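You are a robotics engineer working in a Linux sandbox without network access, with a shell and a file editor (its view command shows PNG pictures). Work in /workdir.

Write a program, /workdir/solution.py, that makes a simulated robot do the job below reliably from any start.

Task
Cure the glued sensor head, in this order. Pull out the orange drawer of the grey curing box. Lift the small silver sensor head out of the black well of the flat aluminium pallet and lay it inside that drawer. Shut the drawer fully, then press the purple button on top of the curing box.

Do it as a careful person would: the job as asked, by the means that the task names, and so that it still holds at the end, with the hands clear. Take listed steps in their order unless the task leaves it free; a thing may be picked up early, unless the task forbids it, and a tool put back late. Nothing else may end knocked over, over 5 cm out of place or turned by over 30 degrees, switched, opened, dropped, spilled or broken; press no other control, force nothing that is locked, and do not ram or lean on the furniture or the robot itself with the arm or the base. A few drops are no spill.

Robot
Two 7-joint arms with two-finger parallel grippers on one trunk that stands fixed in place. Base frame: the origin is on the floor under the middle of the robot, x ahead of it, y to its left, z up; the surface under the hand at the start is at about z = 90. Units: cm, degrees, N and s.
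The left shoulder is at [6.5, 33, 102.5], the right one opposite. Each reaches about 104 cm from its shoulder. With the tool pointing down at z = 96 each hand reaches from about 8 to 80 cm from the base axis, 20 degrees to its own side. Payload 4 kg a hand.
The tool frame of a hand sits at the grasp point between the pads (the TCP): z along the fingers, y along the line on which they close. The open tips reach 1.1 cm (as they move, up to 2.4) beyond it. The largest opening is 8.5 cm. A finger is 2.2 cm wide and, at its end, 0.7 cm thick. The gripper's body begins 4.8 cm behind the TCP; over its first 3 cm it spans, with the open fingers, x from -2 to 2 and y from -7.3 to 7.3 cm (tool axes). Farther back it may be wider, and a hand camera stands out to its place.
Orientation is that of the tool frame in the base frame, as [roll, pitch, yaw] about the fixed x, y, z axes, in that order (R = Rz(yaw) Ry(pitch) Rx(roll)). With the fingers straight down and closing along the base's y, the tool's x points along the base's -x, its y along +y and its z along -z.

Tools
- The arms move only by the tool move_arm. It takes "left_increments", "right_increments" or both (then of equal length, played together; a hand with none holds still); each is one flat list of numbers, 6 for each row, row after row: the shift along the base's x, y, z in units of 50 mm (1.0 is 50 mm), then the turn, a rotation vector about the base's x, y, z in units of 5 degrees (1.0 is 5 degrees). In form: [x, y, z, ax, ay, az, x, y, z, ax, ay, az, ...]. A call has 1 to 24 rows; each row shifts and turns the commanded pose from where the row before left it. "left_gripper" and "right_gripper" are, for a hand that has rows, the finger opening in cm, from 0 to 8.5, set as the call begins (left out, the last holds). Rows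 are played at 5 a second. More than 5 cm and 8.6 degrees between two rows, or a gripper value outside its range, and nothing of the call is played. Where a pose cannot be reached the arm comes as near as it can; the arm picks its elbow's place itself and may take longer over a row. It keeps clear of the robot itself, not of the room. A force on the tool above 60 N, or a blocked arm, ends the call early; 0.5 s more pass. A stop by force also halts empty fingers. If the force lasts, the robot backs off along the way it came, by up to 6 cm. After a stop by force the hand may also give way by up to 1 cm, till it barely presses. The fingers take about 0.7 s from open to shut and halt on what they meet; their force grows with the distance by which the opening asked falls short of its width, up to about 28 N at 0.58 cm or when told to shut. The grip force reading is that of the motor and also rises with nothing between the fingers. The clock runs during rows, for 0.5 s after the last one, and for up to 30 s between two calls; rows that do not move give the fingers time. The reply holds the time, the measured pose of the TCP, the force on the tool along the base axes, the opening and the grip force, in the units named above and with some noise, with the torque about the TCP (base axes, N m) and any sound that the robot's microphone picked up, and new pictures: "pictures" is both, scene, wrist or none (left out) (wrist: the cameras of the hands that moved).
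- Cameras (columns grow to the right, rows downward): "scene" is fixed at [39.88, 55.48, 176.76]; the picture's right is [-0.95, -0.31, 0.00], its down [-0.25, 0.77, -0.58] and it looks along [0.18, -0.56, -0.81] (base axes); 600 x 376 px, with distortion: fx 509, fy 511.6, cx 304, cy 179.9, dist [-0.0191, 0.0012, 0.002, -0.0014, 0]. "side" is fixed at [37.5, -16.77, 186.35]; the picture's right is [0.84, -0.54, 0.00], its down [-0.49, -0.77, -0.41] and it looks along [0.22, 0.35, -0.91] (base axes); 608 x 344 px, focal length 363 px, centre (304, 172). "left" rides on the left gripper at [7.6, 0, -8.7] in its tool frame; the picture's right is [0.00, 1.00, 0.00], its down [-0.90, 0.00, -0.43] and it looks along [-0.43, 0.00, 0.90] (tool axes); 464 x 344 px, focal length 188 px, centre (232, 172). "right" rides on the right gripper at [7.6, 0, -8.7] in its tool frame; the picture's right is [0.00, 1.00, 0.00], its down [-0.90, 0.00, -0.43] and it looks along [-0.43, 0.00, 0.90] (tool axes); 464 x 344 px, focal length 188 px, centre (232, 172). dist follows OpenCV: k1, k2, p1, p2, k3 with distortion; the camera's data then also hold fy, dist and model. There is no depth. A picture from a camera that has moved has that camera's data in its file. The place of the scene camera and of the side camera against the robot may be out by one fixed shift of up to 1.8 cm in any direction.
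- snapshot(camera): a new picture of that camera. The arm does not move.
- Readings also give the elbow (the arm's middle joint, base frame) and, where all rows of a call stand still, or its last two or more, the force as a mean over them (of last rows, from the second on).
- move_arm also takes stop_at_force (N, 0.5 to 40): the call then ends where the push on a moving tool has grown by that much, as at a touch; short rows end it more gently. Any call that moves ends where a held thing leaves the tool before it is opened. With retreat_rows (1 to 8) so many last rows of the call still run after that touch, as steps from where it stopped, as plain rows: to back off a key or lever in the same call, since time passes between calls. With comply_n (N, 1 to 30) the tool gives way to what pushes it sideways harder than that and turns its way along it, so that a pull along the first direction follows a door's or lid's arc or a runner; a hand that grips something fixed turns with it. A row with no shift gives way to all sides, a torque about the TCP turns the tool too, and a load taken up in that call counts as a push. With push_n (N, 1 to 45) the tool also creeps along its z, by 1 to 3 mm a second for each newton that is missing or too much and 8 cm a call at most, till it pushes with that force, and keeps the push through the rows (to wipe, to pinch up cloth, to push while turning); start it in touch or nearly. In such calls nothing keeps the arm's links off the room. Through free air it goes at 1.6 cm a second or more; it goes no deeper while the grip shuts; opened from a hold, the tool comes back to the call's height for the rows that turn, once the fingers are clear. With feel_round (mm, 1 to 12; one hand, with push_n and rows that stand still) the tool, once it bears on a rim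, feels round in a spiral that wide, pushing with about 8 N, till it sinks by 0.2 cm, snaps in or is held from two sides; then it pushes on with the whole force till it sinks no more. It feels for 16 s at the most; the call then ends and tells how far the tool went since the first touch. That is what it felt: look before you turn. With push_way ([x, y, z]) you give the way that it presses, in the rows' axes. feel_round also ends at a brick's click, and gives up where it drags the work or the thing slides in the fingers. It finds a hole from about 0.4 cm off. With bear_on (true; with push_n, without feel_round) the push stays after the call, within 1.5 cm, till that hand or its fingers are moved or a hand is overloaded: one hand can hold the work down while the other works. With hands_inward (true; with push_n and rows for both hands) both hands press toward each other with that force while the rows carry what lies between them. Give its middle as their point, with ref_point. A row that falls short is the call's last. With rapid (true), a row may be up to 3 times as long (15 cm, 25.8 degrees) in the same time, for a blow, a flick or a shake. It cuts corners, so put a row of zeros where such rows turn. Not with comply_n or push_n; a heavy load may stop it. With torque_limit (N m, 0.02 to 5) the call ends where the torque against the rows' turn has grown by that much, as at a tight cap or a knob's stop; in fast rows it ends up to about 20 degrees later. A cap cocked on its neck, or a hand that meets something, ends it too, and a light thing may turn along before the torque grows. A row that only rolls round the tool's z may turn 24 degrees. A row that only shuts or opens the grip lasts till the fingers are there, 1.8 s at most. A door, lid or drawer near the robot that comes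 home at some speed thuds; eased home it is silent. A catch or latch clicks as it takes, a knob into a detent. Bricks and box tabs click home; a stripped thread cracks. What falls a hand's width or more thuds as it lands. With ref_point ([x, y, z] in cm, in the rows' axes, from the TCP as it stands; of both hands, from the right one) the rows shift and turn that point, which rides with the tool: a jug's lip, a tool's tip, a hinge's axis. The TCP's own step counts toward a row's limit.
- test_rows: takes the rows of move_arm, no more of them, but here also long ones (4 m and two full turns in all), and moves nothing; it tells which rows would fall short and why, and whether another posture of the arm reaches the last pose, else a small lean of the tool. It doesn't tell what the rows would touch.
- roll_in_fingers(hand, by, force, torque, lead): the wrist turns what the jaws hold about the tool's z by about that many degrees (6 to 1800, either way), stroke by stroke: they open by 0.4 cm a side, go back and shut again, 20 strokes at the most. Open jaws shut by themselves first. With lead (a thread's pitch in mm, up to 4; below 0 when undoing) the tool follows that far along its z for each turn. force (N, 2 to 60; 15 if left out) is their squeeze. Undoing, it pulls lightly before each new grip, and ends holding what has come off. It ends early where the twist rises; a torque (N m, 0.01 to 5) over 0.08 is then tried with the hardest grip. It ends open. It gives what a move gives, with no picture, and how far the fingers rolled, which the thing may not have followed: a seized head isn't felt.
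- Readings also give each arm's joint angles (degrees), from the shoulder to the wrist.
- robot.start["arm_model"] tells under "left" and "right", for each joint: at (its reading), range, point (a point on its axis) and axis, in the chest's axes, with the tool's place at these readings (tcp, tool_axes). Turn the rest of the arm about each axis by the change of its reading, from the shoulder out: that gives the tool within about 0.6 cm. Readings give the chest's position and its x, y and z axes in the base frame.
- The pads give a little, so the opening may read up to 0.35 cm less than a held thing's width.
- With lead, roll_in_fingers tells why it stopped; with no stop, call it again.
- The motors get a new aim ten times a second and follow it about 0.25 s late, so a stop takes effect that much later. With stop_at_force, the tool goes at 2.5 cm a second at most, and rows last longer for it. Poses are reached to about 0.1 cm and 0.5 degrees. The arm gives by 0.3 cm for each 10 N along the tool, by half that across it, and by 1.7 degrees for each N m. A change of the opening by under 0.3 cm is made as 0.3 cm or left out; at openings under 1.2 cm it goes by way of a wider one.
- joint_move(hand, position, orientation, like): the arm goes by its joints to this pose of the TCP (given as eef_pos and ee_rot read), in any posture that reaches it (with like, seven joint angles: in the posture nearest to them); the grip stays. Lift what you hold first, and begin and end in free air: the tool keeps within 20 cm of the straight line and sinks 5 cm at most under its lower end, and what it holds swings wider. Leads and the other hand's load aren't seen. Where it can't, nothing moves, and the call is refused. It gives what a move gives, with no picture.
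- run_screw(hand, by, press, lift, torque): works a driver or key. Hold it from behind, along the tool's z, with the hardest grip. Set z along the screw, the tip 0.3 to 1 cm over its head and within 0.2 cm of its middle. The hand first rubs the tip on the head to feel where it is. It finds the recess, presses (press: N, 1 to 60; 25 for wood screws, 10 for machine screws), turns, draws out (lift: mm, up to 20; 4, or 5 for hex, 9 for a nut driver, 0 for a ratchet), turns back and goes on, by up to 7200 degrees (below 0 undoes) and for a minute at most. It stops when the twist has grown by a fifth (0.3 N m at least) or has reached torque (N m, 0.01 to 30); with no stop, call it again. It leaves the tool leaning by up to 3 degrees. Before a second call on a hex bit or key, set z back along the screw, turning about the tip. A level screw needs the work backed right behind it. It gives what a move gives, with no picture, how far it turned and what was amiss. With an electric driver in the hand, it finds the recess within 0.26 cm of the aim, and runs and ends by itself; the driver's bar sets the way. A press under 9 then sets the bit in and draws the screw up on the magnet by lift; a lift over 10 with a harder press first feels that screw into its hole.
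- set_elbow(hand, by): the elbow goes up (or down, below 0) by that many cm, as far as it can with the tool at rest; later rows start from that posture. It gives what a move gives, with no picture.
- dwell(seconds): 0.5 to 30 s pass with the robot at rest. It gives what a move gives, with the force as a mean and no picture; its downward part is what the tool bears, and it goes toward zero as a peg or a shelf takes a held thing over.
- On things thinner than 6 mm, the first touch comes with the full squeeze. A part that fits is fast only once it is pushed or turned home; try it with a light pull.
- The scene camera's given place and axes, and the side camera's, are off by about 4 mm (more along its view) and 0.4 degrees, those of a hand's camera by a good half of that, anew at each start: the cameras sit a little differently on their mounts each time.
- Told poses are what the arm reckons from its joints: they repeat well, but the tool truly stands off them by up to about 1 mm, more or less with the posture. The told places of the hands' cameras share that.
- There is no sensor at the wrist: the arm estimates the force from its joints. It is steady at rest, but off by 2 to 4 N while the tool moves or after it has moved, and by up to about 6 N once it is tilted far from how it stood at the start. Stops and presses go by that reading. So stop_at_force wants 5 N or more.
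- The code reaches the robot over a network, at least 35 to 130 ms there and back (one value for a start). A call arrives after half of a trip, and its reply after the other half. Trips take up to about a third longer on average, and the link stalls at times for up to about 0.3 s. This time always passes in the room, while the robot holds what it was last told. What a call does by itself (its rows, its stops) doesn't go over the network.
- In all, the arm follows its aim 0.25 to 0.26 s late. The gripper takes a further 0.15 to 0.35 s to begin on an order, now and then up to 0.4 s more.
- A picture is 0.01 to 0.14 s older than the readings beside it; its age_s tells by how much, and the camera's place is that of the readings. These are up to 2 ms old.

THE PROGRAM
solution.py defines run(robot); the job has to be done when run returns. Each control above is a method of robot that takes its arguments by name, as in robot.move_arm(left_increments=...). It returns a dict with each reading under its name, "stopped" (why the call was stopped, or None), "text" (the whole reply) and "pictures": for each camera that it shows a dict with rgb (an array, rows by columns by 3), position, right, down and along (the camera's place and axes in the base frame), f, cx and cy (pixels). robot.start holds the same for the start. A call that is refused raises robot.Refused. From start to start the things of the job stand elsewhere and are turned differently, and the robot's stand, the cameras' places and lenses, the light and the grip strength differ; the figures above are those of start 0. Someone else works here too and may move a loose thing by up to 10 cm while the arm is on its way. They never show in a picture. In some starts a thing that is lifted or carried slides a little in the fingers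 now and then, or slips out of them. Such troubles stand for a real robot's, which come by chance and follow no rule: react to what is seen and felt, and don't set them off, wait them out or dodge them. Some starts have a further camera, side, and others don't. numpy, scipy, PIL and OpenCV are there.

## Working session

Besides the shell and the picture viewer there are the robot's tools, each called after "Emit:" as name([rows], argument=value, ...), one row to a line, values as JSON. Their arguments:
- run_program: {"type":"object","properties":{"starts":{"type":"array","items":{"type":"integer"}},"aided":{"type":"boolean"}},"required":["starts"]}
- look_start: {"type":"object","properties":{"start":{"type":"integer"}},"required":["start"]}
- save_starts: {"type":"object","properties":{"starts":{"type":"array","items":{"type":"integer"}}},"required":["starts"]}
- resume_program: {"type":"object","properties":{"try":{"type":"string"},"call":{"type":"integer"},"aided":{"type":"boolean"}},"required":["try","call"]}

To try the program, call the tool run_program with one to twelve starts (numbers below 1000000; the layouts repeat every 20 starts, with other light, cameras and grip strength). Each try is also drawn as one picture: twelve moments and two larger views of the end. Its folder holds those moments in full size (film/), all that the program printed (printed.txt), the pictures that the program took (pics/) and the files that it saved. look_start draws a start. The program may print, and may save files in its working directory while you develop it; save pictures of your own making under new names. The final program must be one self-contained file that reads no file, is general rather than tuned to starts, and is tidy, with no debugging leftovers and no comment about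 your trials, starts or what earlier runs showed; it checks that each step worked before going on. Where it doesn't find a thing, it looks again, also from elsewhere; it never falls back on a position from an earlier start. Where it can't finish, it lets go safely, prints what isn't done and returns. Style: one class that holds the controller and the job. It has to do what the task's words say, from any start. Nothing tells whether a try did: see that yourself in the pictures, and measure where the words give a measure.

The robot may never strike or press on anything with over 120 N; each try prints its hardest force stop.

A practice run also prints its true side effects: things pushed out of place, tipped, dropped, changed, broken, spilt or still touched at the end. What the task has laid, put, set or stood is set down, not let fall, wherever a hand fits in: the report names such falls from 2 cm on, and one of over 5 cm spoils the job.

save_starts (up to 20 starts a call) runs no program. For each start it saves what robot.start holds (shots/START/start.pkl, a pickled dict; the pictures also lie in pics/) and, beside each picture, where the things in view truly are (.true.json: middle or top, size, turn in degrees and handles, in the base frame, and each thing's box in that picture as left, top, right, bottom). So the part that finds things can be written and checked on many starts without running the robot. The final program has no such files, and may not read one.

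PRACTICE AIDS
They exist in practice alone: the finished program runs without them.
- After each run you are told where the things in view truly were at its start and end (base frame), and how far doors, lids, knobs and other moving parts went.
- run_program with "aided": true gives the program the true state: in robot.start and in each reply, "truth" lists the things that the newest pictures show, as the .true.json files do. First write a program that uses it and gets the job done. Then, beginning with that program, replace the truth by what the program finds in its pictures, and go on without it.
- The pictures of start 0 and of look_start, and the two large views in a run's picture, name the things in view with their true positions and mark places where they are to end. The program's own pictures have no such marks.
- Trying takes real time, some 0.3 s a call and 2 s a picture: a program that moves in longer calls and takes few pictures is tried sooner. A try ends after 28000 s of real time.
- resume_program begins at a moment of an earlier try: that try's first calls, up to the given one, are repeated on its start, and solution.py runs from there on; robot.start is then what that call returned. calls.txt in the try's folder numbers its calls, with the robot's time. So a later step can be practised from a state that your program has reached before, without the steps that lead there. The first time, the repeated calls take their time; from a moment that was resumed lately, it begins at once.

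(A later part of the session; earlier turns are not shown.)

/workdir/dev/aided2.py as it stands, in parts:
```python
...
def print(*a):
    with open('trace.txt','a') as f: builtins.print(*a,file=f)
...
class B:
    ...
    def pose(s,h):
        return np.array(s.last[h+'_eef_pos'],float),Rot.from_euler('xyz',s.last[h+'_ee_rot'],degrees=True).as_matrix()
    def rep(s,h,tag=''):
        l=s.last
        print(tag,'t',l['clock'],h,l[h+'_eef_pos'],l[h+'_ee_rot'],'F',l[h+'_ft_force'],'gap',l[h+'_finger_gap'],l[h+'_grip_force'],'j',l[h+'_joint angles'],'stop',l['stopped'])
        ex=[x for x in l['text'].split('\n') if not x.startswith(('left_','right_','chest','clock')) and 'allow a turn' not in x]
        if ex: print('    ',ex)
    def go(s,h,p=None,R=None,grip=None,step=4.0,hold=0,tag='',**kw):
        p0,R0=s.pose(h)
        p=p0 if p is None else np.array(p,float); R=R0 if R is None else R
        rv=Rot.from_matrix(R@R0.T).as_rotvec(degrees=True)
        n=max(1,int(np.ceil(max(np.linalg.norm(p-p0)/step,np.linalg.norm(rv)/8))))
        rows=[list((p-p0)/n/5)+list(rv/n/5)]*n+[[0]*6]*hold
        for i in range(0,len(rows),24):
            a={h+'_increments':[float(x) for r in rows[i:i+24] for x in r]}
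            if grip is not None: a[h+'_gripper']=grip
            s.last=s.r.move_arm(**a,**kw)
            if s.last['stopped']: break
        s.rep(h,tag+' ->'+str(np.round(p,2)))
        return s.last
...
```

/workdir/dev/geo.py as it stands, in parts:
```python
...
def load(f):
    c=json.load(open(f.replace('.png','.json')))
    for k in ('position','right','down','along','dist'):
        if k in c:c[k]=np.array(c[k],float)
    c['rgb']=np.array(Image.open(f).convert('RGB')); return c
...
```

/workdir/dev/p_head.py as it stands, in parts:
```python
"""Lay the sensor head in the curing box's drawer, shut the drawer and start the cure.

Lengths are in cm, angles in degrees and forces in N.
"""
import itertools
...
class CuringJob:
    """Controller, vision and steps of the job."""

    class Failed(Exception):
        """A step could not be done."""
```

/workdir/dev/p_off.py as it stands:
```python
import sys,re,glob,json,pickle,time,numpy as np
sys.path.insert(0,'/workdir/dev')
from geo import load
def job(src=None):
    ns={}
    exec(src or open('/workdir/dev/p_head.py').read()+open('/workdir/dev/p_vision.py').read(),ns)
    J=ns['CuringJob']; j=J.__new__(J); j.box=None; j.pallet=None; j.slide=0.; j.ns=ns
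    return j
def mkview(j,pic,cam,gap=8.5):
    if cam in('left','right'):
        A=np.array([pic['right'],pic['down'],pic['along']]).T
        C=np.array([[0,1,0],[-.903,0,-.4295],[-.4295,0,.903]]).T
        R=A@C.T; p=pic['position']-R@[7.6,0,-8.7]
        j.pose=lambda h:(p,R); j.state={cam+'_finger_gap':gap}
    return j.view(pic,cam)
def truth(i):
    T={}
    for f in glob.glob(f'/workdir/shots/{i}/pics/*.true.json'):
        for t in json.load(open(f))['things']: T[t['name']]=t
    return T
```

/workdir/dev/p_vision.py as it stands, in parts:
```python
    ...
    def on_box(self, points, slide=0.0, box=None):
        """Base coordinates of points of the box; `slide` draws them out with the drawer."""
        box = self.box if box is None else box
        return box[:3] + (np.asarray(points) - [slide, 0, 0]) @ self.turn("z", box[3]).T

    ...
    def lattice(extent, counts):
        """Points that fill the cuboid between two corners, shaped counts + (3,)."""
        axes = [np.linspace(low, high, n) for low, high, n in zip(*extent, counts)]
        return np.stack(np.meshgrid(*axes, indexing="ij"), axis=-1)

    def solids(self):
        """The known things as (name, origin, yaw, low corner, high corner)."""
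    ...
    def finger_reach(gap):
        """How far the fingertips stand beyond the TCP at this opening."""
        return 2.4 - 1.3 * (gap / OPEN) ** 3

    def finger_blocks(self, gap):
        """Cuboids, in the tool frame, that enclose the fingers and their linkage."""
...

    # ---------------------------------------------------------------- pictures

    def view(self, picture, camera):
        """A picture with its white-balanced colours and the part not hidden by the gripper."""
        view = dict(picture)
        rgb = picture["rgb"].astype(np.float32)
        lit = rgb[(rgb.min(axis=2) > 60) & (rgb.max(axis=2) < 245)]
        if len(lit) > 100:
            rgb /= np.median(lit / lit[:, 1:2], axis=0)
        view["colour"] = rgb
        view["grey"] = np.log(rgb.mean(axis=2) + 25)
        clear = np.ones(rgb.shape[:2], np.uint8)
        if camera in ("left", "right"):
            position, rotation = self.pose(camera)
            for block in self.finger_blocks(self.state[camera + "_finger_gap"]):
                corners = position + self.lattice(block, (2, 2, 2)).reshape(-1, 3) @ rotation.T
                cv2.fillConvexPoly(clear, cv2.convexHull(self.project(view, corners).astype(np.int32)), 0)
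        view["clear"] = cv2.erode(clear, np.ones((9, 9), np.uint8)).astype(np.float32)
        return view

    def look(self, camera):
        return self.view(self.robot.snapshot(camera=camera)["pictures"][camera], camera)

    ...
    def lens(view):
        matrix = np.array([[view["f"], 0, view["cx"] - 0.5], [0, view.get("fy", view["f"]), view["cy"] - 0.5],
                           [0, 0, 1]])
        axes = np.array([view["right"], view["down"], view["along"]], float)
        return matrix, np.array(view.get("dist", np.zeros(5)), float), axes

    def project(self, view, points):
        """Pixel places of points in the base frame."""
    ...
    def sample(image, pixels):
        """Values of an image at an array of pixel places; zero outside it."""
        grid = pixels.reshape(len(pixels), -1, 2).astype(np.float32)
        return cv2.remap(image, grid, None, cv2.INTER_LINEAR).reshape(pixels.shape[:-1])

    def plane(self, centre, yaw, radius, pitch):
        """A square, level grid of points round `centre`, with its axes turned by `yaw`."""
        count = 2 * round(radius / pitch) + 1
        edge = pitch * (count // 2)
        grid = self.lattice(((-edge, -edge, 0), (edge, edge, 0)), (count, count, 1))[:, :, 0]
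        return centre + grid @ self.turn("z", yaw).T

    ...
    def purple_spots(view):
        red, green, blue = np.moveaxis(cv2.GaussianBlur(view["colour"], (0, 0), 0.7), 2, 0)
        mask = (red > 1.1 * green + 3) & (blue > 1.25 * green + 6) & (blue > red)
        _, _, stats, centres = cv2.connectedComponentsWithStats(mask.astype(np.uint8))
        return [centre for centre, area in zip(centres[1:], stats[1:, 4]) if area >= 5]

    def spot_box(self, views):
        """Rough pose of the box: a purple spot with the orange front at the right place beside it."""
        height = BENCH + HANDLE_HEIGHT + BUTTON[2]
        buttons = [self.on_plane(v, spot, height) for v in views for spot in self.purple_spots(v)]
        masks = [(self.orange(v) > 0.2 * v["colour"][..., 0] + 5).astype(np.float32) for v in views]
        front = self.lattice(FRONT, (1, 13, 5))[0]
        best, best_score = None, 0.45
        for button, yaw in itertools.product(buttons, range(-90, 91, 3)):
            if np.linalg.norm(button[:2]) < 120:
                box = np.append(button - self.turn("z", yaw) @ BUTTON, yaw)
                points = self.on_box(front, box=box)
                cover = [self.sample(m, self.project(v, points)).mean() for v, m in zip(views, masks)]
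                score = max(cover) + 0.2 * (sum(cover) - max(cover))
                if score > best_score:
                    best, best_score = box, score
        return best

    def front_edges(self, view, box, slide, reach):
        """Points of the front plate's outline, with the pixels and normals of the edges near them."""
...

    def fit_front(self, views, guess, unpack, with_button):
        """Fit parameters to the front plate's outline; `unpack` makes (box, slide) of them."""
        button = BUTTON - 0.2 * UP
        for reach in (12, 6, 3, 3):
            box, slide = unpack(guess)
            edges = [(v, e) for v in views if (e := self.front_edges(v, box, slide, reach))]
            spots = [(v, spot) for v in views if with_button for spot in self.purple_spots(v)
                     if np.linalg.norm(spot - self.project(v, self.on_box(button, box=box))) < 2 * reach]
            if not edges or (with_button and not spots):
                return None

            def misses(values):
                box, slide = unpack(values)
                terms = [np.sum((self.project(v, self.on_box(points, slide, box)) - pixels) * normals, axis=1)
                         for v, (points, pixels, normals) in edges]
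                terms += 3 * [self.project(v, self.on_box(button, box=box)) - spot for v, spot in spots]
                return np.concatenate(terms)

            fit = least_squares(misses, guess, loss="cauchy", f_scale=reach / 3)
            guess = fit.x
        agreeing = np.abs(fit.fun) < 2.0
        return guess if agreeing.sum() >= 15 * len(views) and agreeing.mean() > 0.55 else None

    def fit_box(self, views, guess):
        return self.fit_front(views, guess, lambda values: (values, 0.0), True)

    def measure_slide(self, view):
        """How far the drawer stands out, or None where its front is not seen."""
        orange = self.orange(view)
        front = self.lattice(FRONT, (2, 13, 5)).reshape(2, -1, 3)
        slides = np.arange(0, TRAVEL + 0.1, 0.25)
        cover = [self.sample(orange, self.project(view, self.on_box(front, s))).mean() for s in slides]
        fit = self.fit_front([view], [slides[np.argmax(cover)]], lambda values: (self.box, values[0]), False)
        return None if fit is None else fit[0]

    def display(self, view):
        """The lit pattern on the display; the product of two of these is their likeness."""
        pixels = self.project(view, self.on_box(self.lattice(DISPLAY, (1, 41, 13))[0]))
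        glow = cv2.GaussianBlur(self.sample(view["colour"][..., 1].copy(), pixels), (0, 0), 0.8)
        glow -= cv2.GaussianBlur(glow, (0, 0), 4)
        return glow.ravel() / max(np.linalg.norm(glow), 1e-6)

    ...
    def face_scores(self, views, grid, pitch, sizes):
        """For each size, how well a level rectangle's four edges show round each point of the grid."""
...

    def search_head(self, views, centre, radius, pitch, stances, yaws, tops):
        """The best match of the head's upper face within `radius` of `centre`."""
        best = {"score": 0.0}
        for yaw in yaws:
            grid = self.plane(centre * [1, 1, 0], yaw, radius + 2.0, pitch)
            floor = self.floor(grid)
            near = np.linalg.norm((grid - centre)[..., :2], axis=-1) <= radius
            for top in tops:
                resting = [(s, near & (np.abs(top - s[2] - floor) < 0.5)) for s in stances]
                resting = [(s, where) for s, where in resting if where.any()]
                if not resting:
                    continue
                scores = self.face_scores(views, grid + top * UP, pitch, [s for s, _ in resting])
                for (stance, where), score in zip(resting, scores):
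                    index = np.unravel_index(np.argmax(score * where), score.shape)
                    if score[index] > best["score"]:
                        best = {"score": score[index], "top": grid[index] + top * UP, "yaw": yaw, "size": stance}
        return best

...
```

```bash
cd /workdir; cat > solution.py <<'E'
"""Lay the sensor head in the curing box's drawer, shut the drawer and start the cure.

Lengths are in cm, angles in degrees and forces in N. Cuboids are pairs of opposite corners.
"""
import itertools
from collections import namedtuple

import cv2
import numpy as np
from scipy.optimize import least_squares
from scipy.spatial.transform import Rotation

BENCH = 90.0
UP = np.array([0.0, 0.0, 1.0])

# The curing box, from the middle of the shut drawer's handle: inward, to the left, up.
HANDLE_HEIGHT = 4.2
TRAVEL = 11.5
HANDLE = ((-0.4, -3.9, -0.4), (3.0, 3.9, 0.4))
FRONT = ((3.0, -7.3, -3.0), (3.5, 7.3, 2.0))
TRAY = ((3.5, -6.1, -2.6), (17.5, 6.1, -2.1))
TRAY_WALL = (0.4, 0.8)
HOUSING = ((3.6, -9.3, -4.2), (22.0, 9.3, 6.8))
CONTROLS = ((7.0, -6.0, 6.8), (10.2, 6.0, 9.0))
DISPLAY = ((3.6, -0.6, 3.1), (3.6, 7.6, 5.5))
BUTTON = np.array([8.6, -4.5, 7.7])

# The pallet, from the bench under its middle, with its long side first.
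PALLET = ((-9.5, -8.25, 0.0), (9.5, 8.25, 1.2))
WELL = ((-6.3, -5.3, 0.0), (6.3, 5.3, 1.6))
WELL_WALL = (0.6, 0.8)

# Length, width and height of the sensor head, for each way that it can rest.
HEAD_STANCES = ((2.1, 1.3, 1.0), (2.1, 1.0, 1.3), (1.3, 1.0, 2.1))

# The gripper, in its tool frame.
OPEN = 8.5
FINGER_HALF_WIDTH = 1.1
WRIST_BLOCKS = (((3.0, -2.2, -13.0), (10.0, 2.2, -8.0)), ((-7.5, -4.5, -16.0), (4.5, 4.5, -8.5)))

# Joint ranges that keep the arm off its limits and its singular postures.
JOINT_BOUNDS = ((-130, 10, -140, 22, -165, -112, -60), (130, 120, 140, 140, 165, 112, 170))
OUTWARD = {"left": 1, "right": -1}

Head = namedtuple("Head", "top yaw size score")
Grasp = namedtuple("Grasp", "hand position yaw lean gap route")


class CuringJob:
    """Controller, vision and steps of the job."""

    class Failed(Exception):
        """A step could not be done."""

    def __init__(self, robot):
        self.robot = robot
        self.state = robot.start
        self.hand = None
        self.mount_error = {"left": np.zeros(3), "right": np.zeros(3)}
        self.box = None
        self.slide = 0.0
        self.pallet = None
        self.idle_display = None
        self.survey_poses = None
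        self.reference = None
        self.carrying = False

    # ---------------------------------------------------------------- the job

    def run(self):
        steps = [("find the curing box", self.find_box),
                 ("pull out the drawer", self.open_drawer),
                 ("lay the sensor head in the drawer", self.load_head),
                 ("shut the drawer", self.shut_drawer),
                 ("press the purple button", self.start_cure)]
        for index, (_, step) in enumerate(steps):
            try:
                step()
            except (self.Failed, self.robot.Refused) as trouble:
                self.let_go()
                print(f"Stopped: {trouble}. Not done: {'; '.join(name for name, _ in steps[index:])}.")
                return
        print("Done: the sensor head is in the shut drawer and the cure was started.")

    def find_box(self):
        """Find the box roughly, then measure it and the hand camera's mount from three sides."""
        views = [self.view(picture, camera) for camera, picture in self.robot.start["pictures"].items()]
        self.use("left")
        for lookout in self.lookouts(views):
            self.box = self.spot_box(lookout)
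            if self.box is None:
                continue
            self.face_box()
            views = [self.look("left")]
            rough = self.spot_box(views)
            if rough is None or not self.fit_box(views, rough):
                continue
            self.move(self.on_box([-8, 0, 8]), self.attitude(self.box[3], 28))
            views.append(self.look("left"))
            self.move(*self.handle_pose(9), gap=3.0)
            views.append(self.look("left"))
            if self.fit_box(views, self.box):
                self.mount_error["left"] = self.fitted_mount
                self.idle_display = self.display(self.remounted(views[0], self.fitted_mount))
                return
        raise self.Failed("the curing box was not seen")

    def lookouts(self, first):
        """Sets of pictures in which to look for a thing: those at hand, then new ones from elsewhere."""
        yield first
        for place in ((45, 15), (45, -10), (45, 40), (55, 0), (55, 30)):
            self.jump(np.array([*place, BENCH + 30]), self.attitude(0, 15))
            yield [self.look(self.hand), self.look("scene")]

    def open_drawer(self):
        for _ in range(3):
            self.shift_drawer(TRAVEL)
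            if self.slide > TRAVEL - 1.5:
                return
        raise self.Failed("the drawer does not come out")

    def shut_drawer(self):
        for _ in range(3):
            view = self.shift_drawer(0.0)
            if self.slide < 0.3 and self.display(view) @ self.idle_display > 0.75:
                return
        raise self.Failed("the drawer does not shut")

    def shift_drawer(self, goal):
        """Take the drawer by its handle to `goal`, then look how far it stands out."""
        self.use("left")
        self.move(*self.handle_pose(9), gap=3.0)
        self.move(*self.handle_pose(4.5))
        if self.move(*self.handle_pose(1.3), stop_at_force=8):
            self.grip(0)
            if 0.4 < self.gap() < 1.2:
                way = self.turn("z", self.box[3])[:, 0] * (-1 if goal > self.slide + 0.5 or goal == TRAVEL else 1)
                self.play(way * max(abs(goal - self.slide) - 0.8, 0.1), step=0.5, stop_at_force=20)
                self.play(way * (2.4 if goal in (0.0, TRAVEL) else 0.8), step=0.15, stop_at_force=10)
            self.grip(3.0)
        position, rotation = self.pose()
        self.play(-5 * rotation[:, 2], step=1.5)
        self.move(position + 15 * UP, self.attitude(self.box[3] + 60, 0))
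        for side in (0, -5, 5):
            self.face_box(side)
            view = self.look("left")
            slide = self.measure_slide(view)
            if slide is not None:
                self.slide = slide
                return view
        raise self.Failed("the drawer's front is not seen")

    def handle_pose(self, standoff):
        """The tool leaning toward the box, its fingers closing across the bar."""
        rotation = self.attitude(self.box[3], 35) @ self.turn("z", -90)
        return self.on_box([0, 0, 0], self.slide) - standoff * rotation[:, 2], rotation

    def face_box(self, side=0):
        """Go to the place from which the left camera sees the box's front and top."""
        self.jump(self.on_box([-10, side, 17]), self.attitude(self.box[3], 0))

    def load_head(self):
        """Bring the head to the tray from wherever it is found, until it is seen to lie there."""
        self.plan_survey()
        for _ in range(8):
            head = self.find_head()
            if self.in_tray(head):
                self.face_box()
                return
            grasp = self.plan_grasp(head)
            if grasp is None:
                raise self.Failed("the fingers cannot get at the sensor head")
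            if self.pick(head, grasp):
                self.carry(grasp)
            self.rise()
        raise self.Failed("the sensor head could not be brought to the drawer")

    def tray_spot(self):
        """The middle of the part of the tray that stands out of the box."""
        return self.on_box([HOUSING[0][0] - self.slide / 2, 0, TRAY[1][2]])

    def in_tray(self, head):
        local = (head.top - self.on_box([0, 0, 0], self.slide)) @ self.turn("z", self.box[3])
        inside = np.all((local[:2] > np.add(TRAY[0][:2], 0.9)) & (local[:2] < np.subtract(TRAY[1][:2], 0.9)))
        return inside and local[2] > TRAY[1][2]

    def plan_survey(self):
        """Find the pallet, and choose places from which it, the tray and the way between are seen."""
        cameras = [camera for camera in self.robot.start["pictures"] if camera != "right"]
        for views in self.lookouts([self.look(camera) for camera in sorted(cameras)]):
            found = [pallet for pallet in map(self.spot_pallet, views) if pallet is not None]
            if found:
                self.pallet = found[0]
                tray, well = self.tray_spot(), np.append(self.pallet[:2], self.bench)
                between = (tray + well) / 2
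                self.survey_poses = [self.view_pose(place) for place in (tray, between, well)]
                return
        raise self.Failed("the pallet was not seen")

    def view_pose(self, place, height=16.5):
        """A pose above everything from which the hand camera sees `place`."""
        position = np.append(place[:2], self.bench + height)
        inward = self.turn("z", self.box[3])[:, 0]
        for back, lean in itertools.product((0, 5, 10), (0, 10, 20, 30)):
            pose = position - (back + lean / 6) * inward, self.attitude(self.box[3], lean)
            if self.posture(self.hand, *pose) is not None:
                return pose
        return self.pose()

    def find_head(self):
        """Survey the bench, then look closely at each place where the head may be."""
        self.use("left")
        for _ in range(3):
            views = []
            for pose in self.survey_poses:
                self.move(*pose, gap=OPEN)
                views.append(self.look("left"))
            found = [pallet for pallet in map(self.spot_pallet, views[::-1]) if pallet is not None]
            if found:
                self.pallet = found[0]
            well = np.append(self.pallet[:2], self.bench)
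            head = self.search_head(views[1:], well, 6.0)
            if head.score > 0.5:
                self.reference = views
                return self.refine_head(views[1:], head)
            places = self.new_things(self.reference, views) if self.reference else []
            for place in places + [head.top]:
                head = self.inspect(place)
                if head.score > 0.3:
                    return head
        raise self.Failed("the sensor head was not seen")

    def inspect(self, place):
        """The head as it shows near `place` in two close pictures."""
        left = self.turn("z", self.box[3])[:, 1]
        views = []
        for side in (-4, 4):
            for height in (10, 13, 16.5):
                pose = self.view_pose(place + side * left, height)
                if self.clearance(*pose, OPEN, self.bench) > 2.0:
                    break
            self.move(*pose, gap=OPEN)
            views.append(self.look("left"))
        self.rise()
        return self.refine_head(views, self.search_head(views, place, 1.5))

    def plan_grasp(self, head):
        """The plainest grasp that an arm reaches, that fits between things and that can be carried in."""
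        floor = float(self.floor(head.top[None])[0])
        options = []
        for hand, twist, lean, shift, room in itertools.product(
                OUTWARD, range(0, 360, 15), (0, 10, 15, 20, 25), (0, 0.6, -0.6), (1.8, 1.0)):
            off_box = (head.yaw + twist - self.box[3] + 180) % 360 - 180
            skew = abs((twist + 45) % 90 - 45)
            if abs(off_box) <= 100:
                cost = 26 * (hand == "right") + lean + 0.3 * abs(off_box) + 2 * skew + 30 * abs(shift) - 25 * room
                options.append((cost, hand, twist, self.box[3] + off_box, lean, shift, room))
        for margin, (_, hand, twist, yaw, lean, shift, room) in itertools.product((0.35, 0.05), sorted(options)):
            across = np.abs(self.turn("z", twist)[:2, 1]) @ np.maximum(head.size[:2], 1.3)
            rotation = self.attitude(yaw, lean)
            position = self.tcp_over(np.append(head.top[:2], floor), rotation, across + room)
            position += shift * self.turn("z", yaw)[:, 0]
            if self.clearance(position, rotation, across + room, floor) > margin and all(
                    self.posture(hand, position + rise * UP, rotation) is not None for rise in (5, 0)):
                route = self.plan_route(hand, position, yaw, lean, floor)
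                if route:
                    return Grasp(hand, position, yaw, lean, across + room, route)
        return None

    def tcp_over(self, spot, rotation, gap):
        """The TCP's place with the pads round a small thing at `spot` and the tips on the floor."""
        along = rotation[:, 2]
        past_middle = (0.5 - FINGER_HALF_WIDTH * abs(rotation[2, 0])) / -along[2]
        return spot + 0.5 * UP + (past_middle - self.finger_reach(gap)) * along

    def plan_route(self, hand, start, yaw, lean, floor):
        """Poses that carry the head low, round the drawer's front, and down to the tray."""
        frame = self.turn("z", self.box[3])
        end_yaw = self.box[3] + np.clip(yaw - self.box[3], -15, 15)
        end_yaws = [end_yaw] + [self.box[3] - OUTWARD[hand] * by for by in (0, 15, 30)]
        first = self.attitude(yaw, lean)
        for lift, end_yaw in itertools.product((1.7, 5.3, 10.0), end_yaws):
            last = self.attitude(end_yaw, lean)
            end = self.tcp_over(self.tray_spot(), last, 2.1)
            beside = end + frame[:, 1] * np.clip((start - end) @ frame[:, 1], -13, 13)
            route = [(np.append(p[:2], end[2] + lift), r) for p, r in ((start, first), (beside, last), (end, last))]
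            way = [self.between(a, b, t) for a, b in zip(route, route[1:]) for t in np.linspace(0, 1, 15)]
            if (self.clearance(end, last, 4.0, self.tray_spot()[2]) > 0.5
                    and min(self.clearance(*pose, 2.1, floor) for pose in way) > 0.6
                    and self.posture(hand, end + 6 * UP, last) is not None):
                return route + [(end, last)]
        return None

    def pick(self, head, grasp):
        """Go down round the head, watching that it is still there, and grip it."""
        if grasp.hand != self.hand:
            self.use(grasp.hand)
            self.jump(np.array([42, 12 * OUTWARD[grasp.hand], self.bench + 22]), self.attitude(0, 0))
        position, rotation = grasp.position, self.attitude(grasp.yaw, grasp.lean)
        self.move(np.append(position[:2], self.bench + 14), rotation, gap=grasp.gap)
        for height in (5.5, head.size[2] + 1.0):
            self.move(position + height * UP, rotation, step=2.0)
            seen = self.refine_head([self.look(self.hand)], head, radius=1.0)
            if seen.score < 0.4 * head.score:
                return False
            position, head = position + seen.top - head.top, head._replace(top=seen.top)
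        self.move(position + (head.size[2] + 0.6) * UP, rotation, stop_at_force=6)
        self.move(position + 0.7 * UP, rotation, step=0.25, stop_at_force=6)
        if self.pose()[0][2] > position[2] + 0.85 and self.state["stopped"]:
            return False
        self.play(-1.7 * UP, step=0.1, stop_at_force=5)
        self.move(self.pose()[0] + 0.25 * UP, rotation)
        self.grip(0)
        self.carrying = self.holds_head()
        if not self.carrying:
            self.grip(grasp.gap)
        return self.carrying

    def holds_head(self):
        return 0.6 < self.gap() < 2.7

    def carry(self, grasp):
        """Carry the head along its route and set it down; give up the route if it slips out."""
        (lifted, first), *way, (end, last) = grasp.route
        for pose in [(np.append(self.pose()[0][:2], lifted[2]), first)] + way:
            for _ in range(3):
                if self.move(*pose, step=1.5) or not self.holds_head():
                    break
            else:
                raise self.Failed("the way to the drawer is blocked")
            if not self.holds_head():
                self.carrying = False
                return
        self.move(end + 1.0 * UP, last, step=0.4, stop_at_force=6)
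        self.set_down(2.0)

    def set_down(self, depth):
        """Lower the head until it rests, and open the fingers round it."""
        width = self.gap()
        if self.holds_head():
            self.play(-depth * UP, step=0.1, stop_at_force=5)
        if self.holds_head():
            self.grip(width + 1.4)
        self.carrying = False

    def start_cure(self):
        """Press the button with the edge of the shut fingers, until the display tells of the cure."""
        button = self.on_box(BUTTON)
        for lean, yaw in itertools.product(range(15, 46, 5), (0, -20)):
            rotation = self.attitude(self.box[3] + yaw, lean)
            touch = button - self.finger_reach(0) * rotation[:, 2] - (FINGER_HALF_WIDTH - 0.2) * rotation[:, 0]
            if self.posture("left", touch + 5 * UP, rotation) is not None:
                break
        for force in (12, 18, 24):
            self.move(touch + 5 * UP, rotation, gap=0)
            self.move(touch + 0.8 * UP, rotation, stop_at_force=6)
            self.play(-3.2 * UP, step=0.12, stop_at_force=force)
            self.move(touch + 5 * UP, rotation)
            self.face_box()
            view = self.look("left")
            slide = self.measure_slide(view)
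            if slide is not None and slide > 0.4:
                self.slide = slide
                self.shut_drawer()
            elif self.display(view) @ self.idle_display < 0.75:
                self.state = self.robot.dwell(seconds=5)
                return
        raise self.Failed("the box does not answer the button")

    def let_go(self):
        """Put down what is held and take the hand away."""
        try:
            if self.carrying:
                self.set_down(self.pose()[0][2] - self.bench)
            elif self.gap() < 1.5:
                self.grip(3.0)
            self.rise()
        except self.robot.Refused as trouble:
            print(f"The hand could not be taken away: {trouble}")

    # ---------------------------------------------------------------- motion

    def pose(self, hand=None):
        hand = hand or self.hand
        return np.array(self.state[hand + "_eef_pos"], float), self.turn("xyz", self.state[hand + "_ee_rot"])

    def gap(self):
        return self.state[self.hand + "_finger_gap"]

    def attitude(self, yaw, lean):
        """The tool pointing down with its camera behind it, leaning forward and turned by `yaw`."""
        return self.turn("z", yaw) @ self.turn("y", -lean) @ np.diag([-1.0, 1.0, -1.0])

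    def send(self, rows, gap=None, **options):
        """Play rows of the working hand; tell whether they all ran."""
        for first in range(0, len(rows), 24):
            arguments = {self.hand + "_increments": np.ravel(rows[first:first + 24]).tolist(), **options}
            if gap is not None:
                arguments[self.hand + "_gripper"] = float(gap)
            self.state = self.robot.move_arm(**arguments)
            if self.state["stopped"] or "out of reach" in self.state["text"]:
                return False
        return True

    def play(self, shift, turn=(0, 0, 0), step=3.5, **options):
        count = int(max(np.linalg.norm(shift) / step, np.linalg.norm(turn) / 8)) + 1
        return self.send(np.tile(np.append(shift, turn) / (5 * count), (count, 1)), **options)

    def move(self, position, rotation, **options):
        """Go straight to a pose; tell whether the tool got there."""
        now, facing = self.pose()
        turn = Rotation.from_matrix(rotation @ facing.T).as_rotvec(degrees=True)
        return self.play(position - now, turn, **options)

    def grip(self, gap):
        self.send(np.zeros((5, 6)), gap=gap)

    def rise(self, height=16.5):
        """Go straight up, clear of the box; far from the shoulder, draw the hand in once it is free."""
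        position, rotation = self.pose()
        if position[2] < self.bench + height - 0.5:
            self.play(min(4.0, self.bench + height - position[2]) * UP, step=1.5)
            position = np.append(position[:2], self.bench + height)
            inward = np.append([6.5, 33 * OUTWARD[self.hand]] - position[:2], 0)
            for share in (0, 0.05, 0.1, 0.15):
                if self.posture(self.hand, position + share * inward, rotation) is not None:
                    break
            self.move(position + share * inward, rotation)

    def jump(self, position, rotation):
        """Go through free air to a high pose, in a posture that leaves the joints room, and open."""
        self.rise()
        like = self.posture(self.hand, position, rotation)
        joints = np.array(self.state[self.hand + "_joint angles"])
        if like is not None and self.pose()[0][2] < self.bench + 19:
            self.move(position, rotation)
            joints = np.array(self.state[self.hand + "_joint angles"])
        if like is not None and np.abs(like - joints).max() > 20:
            try:
                self.state = self.robot.joint_move(
                    hand=self.hand, position=position.tolist(), like=like.tolist(),
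                    orientation=Rotation.from_matrix(rotation).as_euler("xyz", degrees=True).tolist())
            except self.robot.Refused:
                pass
        self.move(position, rotation, gap=OPEN)

    def use(self, hand):
        """Make this the working hand, with the other one out of its way."""
        if hand != self.hand:
            self.hand = "right" if hand == "left" else "left"
            side = OUTWARD[self.hand]
            self.jump(np.array([34, 44 * side, BENCH + 30]), self.attitude(25 * side, 0))
            self.hand = hand

    def arm(self, hand, joints):
        """The tool's position and rotation, and the elbow's position, at these joint angles."""
        start = self.robot.start
        model = start["arm_model"][hand]
        turns = Rotation.from_rotvec(model["axis"] * (joints - model["at"])[:, None], degrees=True).as_matrix()
        rotation, shift, places = np.transpose(start["chest axes"]), np.array(start["chest position"]), []
        for point, turn in zip(np.array(model["point"]), turns):
            places.append(shift + rotation @ point)
            rotation = rotation @ turn
            shift = places[-1] - rotation @ point
        return shift + rotation @ model["tcp"], rotation @ np.transpose(model["tool_axes"]), places[3]

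    def posture(self, hand, position, rotation):
        """Joint angles for a pose, with the elbow up and out; None where it is out of easy reach."""
        wanted_elbow = np.array([6.5, 85 * OUTWARD[hand], 180])

        def misses(joints):
            place, facing, elbow = self.arm(hand, joints)
            return np.concatenate([place - position, 20 * (facing - rotation).ravel(), 0.02 * (elbow - wanted_elbow)])

        fit = least_squares(misses, [-10.0, 45, -45, 65, 35, 70, 120], bounds=JOINT_BOUNDS, ftol=1e-4, max_nfev=40)
        return fit.x if np.linalg.norm(fit.fun[:12]) < 0.2 else None

    def clearance(self, position, rotation, gap, floor):
        """The least distance from the hand to the known things that stand higher than `floor`."""
        blocks = self.finger_blocks(gap) + list(WRIST_BLOCKS)
        points = np.concatenate([self.lattice(block, (7, 4, 4)).reshape(-1, 3) for block in blocks])
        points = position + points @ rotation.T
        least = np.inf
        for _, origin, yaw, low, high in self.solids():
            if origin[2] + high[2] > floor + 0.2:
                local = (points - origin) @ self.turn("z", yaw)
                beyond = np.maximum(local - high, (low - local) * [1, 1, 0])
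                least = min(least, np.linalg.norm(np.maximum(beyond, 0), axis=1).min())
        return least

    @staticmethod
    def between(first, last, share):
        turn = Rotation.from_matrix(last[1] @ first[1].T).as_rotvec()
        return first[0] + share * (last[0] - first[0]), Rotation.from_rotvec(share * turn).as_matrix() @ first[1]

E
python3 - <<'E'
v=open('/workdir/dev/p_vision.py').read()
def rep(a,b):
    global v
    assert v.count(a)==1,a
    v=v.replace(a,b)
rep('''            position, rotation = self.pose(camera)
''','''            view = self.remounted(view, self.mount_error[camera])
            position, rotation = self.pose(camera)
''')
rep('''    def look(self, camera):''','''    def remounted(self, view, error):
        """The same view with the camera shifted along its own axes."""
        return {**view, "position": view["position"] + error @ self.lens(view)[2]}

    def look(self, camera):''')
rep('''        front = self.lattice(FRONT, (1, 13, 5))[0]
''','''        front = self.lattice(FRONT, (2, 13, 5)).reshape(26, -1, 3)
        lid = self.lattice(HOUSING, (9, 9, 2))[1:5, 1:-1, 1]
''')
rep('''                points = self.on_box(front, box=box)
                cover = [self.sample(m, self.project(v, points)).mean() for v, m in zip(views, masks)]
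''','''                plate, top = self.on_box(front, box=box), self.on_box(lid, box=box)
                cover = [self.sample(m, self.project(v, plate)).mean() - self.sample(m, self.project(v, top)).mean()
                         for v, m in zip(views, masks)]
''')
rep("best, best_score = None, 0.45","best, best_score = None, 0.4")
a=v.index('    def fit_front('); b=v.index('    def measure_slide(')
v=v[:a]+'''    def fit_front(self, views, guess, unpack, with_button):
        """Fit values to the front plate's outline; `unpack` makes (box, slide, mount error) of them."""
        button = BUTTON - 0.2 * UP
        for reach in (12, 6, 3, 3):
            box, slide, mount = unpack(guess)
            edges = [(v, e) for v in views if (e := self.front_edges(self.remounted(v, mount), box, slide, reach))]
            spots = [(v, spot) for v in views if with_button for spot in self.purple_spots(v)
                     if np.linalg.norm(spot - self.project(v, self.on_box(button, box=box))) < 10 + reach]
            if not edges or (with_button and not spots):
                return None

            def misses(values):
                box, slide, mount = unpack(values)
                terms = [3 * mount]
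                for view, (points, pixels, normals) in edges:
                    seen = self.project(self.remounted(view, mount), self.on_box(points, slide, box))
                    terms.append(np.sum((seen - pixels) * normals, axis=1))
                for view, spot in 3 * spots:
                    terms.append(self.project(self.remounted(view, mount), self.on_box(button, box=box)) - spot)
                return np.concatenate(terms)

            fit = least_squares(misses, guess, loss="cauchy", f_scale=reach / 3)
            guess = fit.x
        agreeing = np.abs(fit.fun) < 2.0
        return guess if agreeing.sum() >= 15 * len(views) and agreeing.mean() > 0.55 else None

    def fit_box(self, views, guess):
        fit = self.fit_front(views, np.append(guess, np.zeros(3)), lambda values: (values[:4], 0.0, values[4:]), True)
        if fit is not None:
            self.box, self.fitted_mount = fit[:4], fit[4:]
        return fit is not None

'''+v[b:]
rep('''        fit = self.fit_front([view], [slides[np.argmax(cover)]], lambda values: (self.box, values[0]), False)''',
'''        guess = [slides[np.argmax(cover)]]
        fit = self.fit_front([view], guess, lambda values: (self.box, values[0], np.zeros(3)), False)''')
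a=v.index('    def search_head(')
v=v[:a]+'''    def match_head(self, views, centre, radius, pitch, stances, yaws, tops):
        """The best match of the head's upper face within `radius` of `centre`."""
        best = Head(centre, 0.0, stances[0], 0.0)
        for yaw in yaws:
            grid = self.plane(centre * [1, 1, 0], yaw, radius + 2.0, pitch)
            floor = self.floor(grid)
            near = np.linalg.norm((grid - centre)[..., :2], axis=-1) <= radius
            for top in tops:
                resting = [(s, near & (np.abs(top - s[2] - floor) < 0.35)) for s in stances]
                resting = [(s, where) for s, where in resting if where.any()]
                if not resting:
                    continue
                scores = self.face_scores(views, grid + top * UP, pitch, [s for s, _ in resting])
                for (stance, where), score in zip(resting, scores):
                    index = np.unravel_index(np.argmax(score * where), score.shape)
                    if score[index] > best.score:
                        best = Head(grid[index] + top * UP, yaw, stance, score[index])
        return best

    def search_head(self, views, centre, radius):
        tops = self.bench + np.arange(1.0, 4.4, 0.3)
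        return self.match_head(views, centre, radius, 0.08, HEAD_STANCES, range(0, 180, 10), tops)

    def refine_head(self, views, head, radius=0.4):
        tops = head.top[2] + np.array([0] if len(views) == 1 else [-0.2, -0.1, 0, 0.1, 0.2])
        return self.match_head(views, head.top, radius, 0.04, [head.size], head.yaw + np.arange(-9, 10, 3), tops)

    def new_things(self, before, after):
        """Places on the bench where pictures show sharp detail that those from before lack."""
        def detail(grey):
            return np.abs(cv2.GaussianBlur(grey, (0, 0), 0.9) - cv2.GaussianBlur(grey, (0, 0), 2.0))

        pitch = 0.1
        grid = self.plane(self.survey_poses[1][0] * [1, 1, 0], 0, 30, pitch)
        grid[..., 2] = self.floor(grid) + 0.8
        total, seen = 0, 0
        for old, new in zip(before, after):
            earlier = cv2.dilate(detail(old["grey"]), np.ones((3, 3)))
            pixels, old_pixels = self.project(new, grid), self.project(old, grid)
            clear = self.sample(new["clear"], pixels) * self.sample(old["clear"], old_pixels)
            fresh = self.sample(detail(new["grey"]), pixels) - 1.2 * self.sample(earlier, old_pixels) - 0.005
            total += np.sqrt(cv2.GaussianBlur(np.clip(fresh, 0, 0.1) * clear, (0, 0), 0.55 / pitch))
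            seen += clear
        score = total / np.maximum(seen, 1.5)
        self.novelty = score, grid
        peaks = (score == cv2.dilate(score, np.ones((31, 31)))) & (score > 0.02)
        return list(grid[peaks][np.argsort(-score[peaks])][:4])


def run(robot):
    CuringJob(robot).run()
'''
open('/workdir/solution.py','a').write(v)
E
cp solution.py dev/main.py
cat > dev/hooks.py <<'E'


import pickle, time, builtins, traceback
class Dev(CuringJob):
    def __init__(s,robot):
        super().__init__(robot); s.views=[]; s.f=open('trace.txt','w'); s.truth={}
        np.set_printoptions(precision=2,suppress=True)
    def say(s,*a): builtins.print(*a,file=s.f,flush=True)
    def send(s,rows,gap=None,**o):
        ok=super().send(rows,gap,**o); l=s.state; h=s.hand
        ex=[x[:110] for x in l['text'].split('\n') if not x.startswith(('left_','right_','chest','clock')) and 'allow a turn' not in x and 'changed by as much' not in x]
        s.say('  mv',l['clock'],h[0],l[h+'_eef_pos'],[round(x) for x in l[h+'_ee_rot']],'F',l[h+'_ft_force'],'g',l[h+'_finger_gap'],'j',[round(x) for x in l[h+'_joint angles']],'' if ok else 'STOP',ex or '')
        return ok
    def look(s,c):
        r=s.robot.snapshot(camera=c); v=s.view(r['pictures'][c],c)
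        T={t['name']:t for t in r.get('truth',[])}; s.truth.update(T)
        v['n']=len(s.views); s.views.append(dict(pic=r['pictures'][c],cam=c,truth=T,state={k:x for k,x in s.state.items() if k not in('pictures','truth')},box=s.box,slide=s.slide,pallet=s.pallet,mount=dict(s.mount_error),caller=traceback.extract_stack(limit=2)[0].name))
        t=T.get('sensor head'); s.say('  look',v['n'],c,(t['centre'],t['yaw'],t['tilt']) if t else '')
        return v
def logged(name):
    def f(s,*a,**k):
        t=time.process_time(); r=getattr(CuringJob,name)(s,*a,**k)
        o=r._replace(route=[p for p,_ in r.route]) if isinstance(r,Grasp) else None if isinstance(r,dict) else r
        s.say(name,str(o).replace('np.float32','').replace('np.float64','').replace('array',''),'(%.1fs)'%(time.process_time()-t),*(['box',s.box,'mount',s.mount_error['left']] if name=='find_box' else []))
        return r
    setattr(Dev,name,f)
for n in 'find_box measure_slide search_head refine_head new_things plan_grasp pick carry find_head in_tray spot_pallet open_drawer shut_drawer start_cure'.split(): logged(n)
def run(robot):
    j=Dev(robot)
    try: j.run()
    finally: pickle.dump(j.views,open('views.pkl','wb'))
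E
cat dev/main.py dev/hooks.py > solution.py
cd dev; cat > t_ik.py <<'E'
import pickle,time,numpy as np,types
np.set_printoptions(precision=0,suppress=True)
ns={}; exec(open('main.py').read(),ns)
from p_off import truth
for i in (1,2,5,6,16):
    s=pickle.load(open(f'../shots/{i}/start.pkl','rb')); T=truth(i)
    j=ns['CuringJob'](types.SimpleNamespace(start=s)); j.hand='left'
    j.box=np.append(T['curing drawer']['handles'][0],0); j.pallet=np.append(T['conveyor pallet']['centre'][:2],90)
    t=time.time()
    print(i,'face',j.posture('left',j.on_box([-10,0,17]),j.attitude(0,0)),'h',j.posture('left',*j.handle_pose(1.3)),'park',j.posture('right',np.array([34,-44,120]),j.attitude(-25,0)),'%.2f'%(time.time()-t))
    j.slide=11.5; print('  open',j.posture('left',*j.handle_pose(1.3)),j.posture('left',*j.handle_pose(9)))
    for d in ([0,0],[0,-10],[3,-10]):
        j.pallet=np.append(np.add(T['conveyor pallet']['centre'][:2],d),90)
        t=time.time(); g=j.plan_grasp(ns['Head'](np.append(j.pallet[:2],92.6),90,(2.1,1.3,1.0),.8)); print('  ',g and (g[0],g[1],g[2:5],[p for p,_ in g.route]),'%.1fs'%(time.time()-t))
E
python3 t_ik.py | sed 's/np.float64//g; s/array//g'
```

```text
1 face [-26.  33. -62.  65.  29.  97. 152.] h [-34.  36. -62. 108.  77.  39.  19.] park [ -84.   31. -113.   78.   31.  112.  136.] 0.04
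  open [-49.  31. -80. 127.  84.  41.   4.] [ -68.   29. -105.  126.   68.   50.   16.]
   ('left', ([44.,  3., 94.]), ((0.0), 0, (3.9000000000000004)), [([44.,  3., 96.]), ([61., 16., 96.]), ([61., 28., 96.]), ([61., 28., 94.])]) 0.1s
   ('left', ([44., -7., 94.]), ((0.0), 0, (3.9000000000000004)), [([44., -7., 96.]), ([61., 16., 96.]), ([61., 28., 96.]), ([61., 28., 94.])]) 0.1s
   ('left', ([47., -7., 94.]), ((0.0), 0, (3.9000000000000004)), [([47., -7., 96.]), ([61., 16., 96.]), ([61., 28., 96.]), ([61., 28., 94.])]) 0.1s
2 face [-26.  29. -68.  73.  27.  94. 143.] h [-30.  33. -65. 115.  80.  42.   6.] park [ -84.   31. -113.   78.   31.  112.  136.] 0.03
  open [-42.  27. -84. 132.  83.  45.  -9.] [ -63.   26. -114.  130.   66.   55.    4.]
   ('left', ([45., -6., 94.]), ((0.0), 0, (3.9000000000000004)), [([45., -6., 96.]), ([56., 10., 96.]), ([56., 24., 96.]), ([56., 24., 94.])]) 0.1s
   ('left', ([ 45., -16.,  94.]), ((0.0), 0, (3.9000000000000004)), [([ 45., -16.,  96.]), ([56., 10., 96.]), ([56., 24., 96.]), ([56., 24., 94.])]) 0.1s
   ('left', ([ 48., -16.,  94.]), ((0.0), 0, (3.9000000000000004)), [([ 48., -16.,  96.]), ([56., 10., 96.]), ([56., 24., 96.]), ([56., 24., 94.])]) 0.1s
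5 face [ 10.  37. -42.  50.  24. 100. 139.] h [  3.  37. -46.  96.  71.  48.   6.] park [ -84.   31. -113.   78.   31.  112.  136.] 0.03
  open [  5.  28. -51. 113.  74.  49. -10.] [ -3.  21. -64. 112.  62.  55.  -3.]
   ('left', ([ 52., -17.,  94.]), ((0.0), 10, (3.9000000000000004)), [([ 52., -17.,  96.]), ([61., -4., 96.]), ([61.,  8., 96.]), ([61.,  8., 95.])]) 0.1s
   ('right', ([ 52., -27.,  94.]), ((0.0), 10, (3.9000000000000004)), [([ 52., -27.,  96.]), ([61., -4., 96.]), ([61.,  8., 96.]), ([61.,  8., 95.])]) 0.9s
   ('right', ([ 55., -27.,  94.]), ((0.0), 10, (3.9000000000000004)), [([ 55., -27.,  96.]), ([61., -4., 96.]), ([61.,  8., 96.]), ([61.,  8., 95.])]) 0.9s
6 face [ -5.  30. -55.  67.  24.  95. 136.] h [ -8.  32. -54. 109.  76.  46.  -0.] park [ -84.   31. -113.   78.   31.  112.  136.] 0.03
  open [ -9.  24. -64. 124.  76.  48. -16.] [-27.  18. -89. 122.  62.  56.  -5.]
   ('left', ([ 39., -12.,  94.]), ((0.0), 0, (3.9000000000000004)), [([ 39., -12.,  96.]), ([56.,  0., 96.]), ([56., 14., 96.]), ([56., 14., 94.])]) 0.1s
   ('left', ([ 39., -22.,  94.]), ((0.0), 0, (3.9000000000000004)), [([ 39., -22.,  96.]), ([56.,  0., 96.]), ([56., 14., 96.]), ([56., 14., 94.])]) 0.1s
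   ('left', ([ 42., -22.,  94.]), ((0.0), 0, (3.9000000000000004)), [([ 42., -22.,  96.]), ([56.,  0., 96.]), ([56., 14., 96.]), ([56., 14., 94.])]) 0.1s
16 face [  6.  41. -41.  42.  26. 103. 147.] h [ -4.  40. -47.  92.  71.  46.  16.] park [ -84.   31. -113.   78.   31.  112.  136.] 0.03
  open [ -8.  31. -55. 111.  76.  46.  -2.] [-17.  24. -70. 111.  66.  53.   5.]
   ('left', ([ 63., -12.,  94.]), ((0.0), 15, (3.9000000000000004)), [([ 63., -12.,  96.]), ([66.,  0., 96.]), ([66., 14., 96.]), ([66., 14., 95.])]) 0.1s
   ('right', ([ 63., -22.,  94.]), ((0.0), 20, (3.9000000000000004)), [([ 63., -22.,  96.]), ([66.,  0., 96.]), ([66., 13., 96.]), ([66., 13., 95.])]) 4.1s
   ('right', ([ 66., -22.,  94.]), ((0.0), 20, (3.9000000000000004)), [([ 66., -22.,  96.]), ([66.,  0., 96.]), ([66., 13., 96.]), ([66., 13., 95.])]) 4.3s
```

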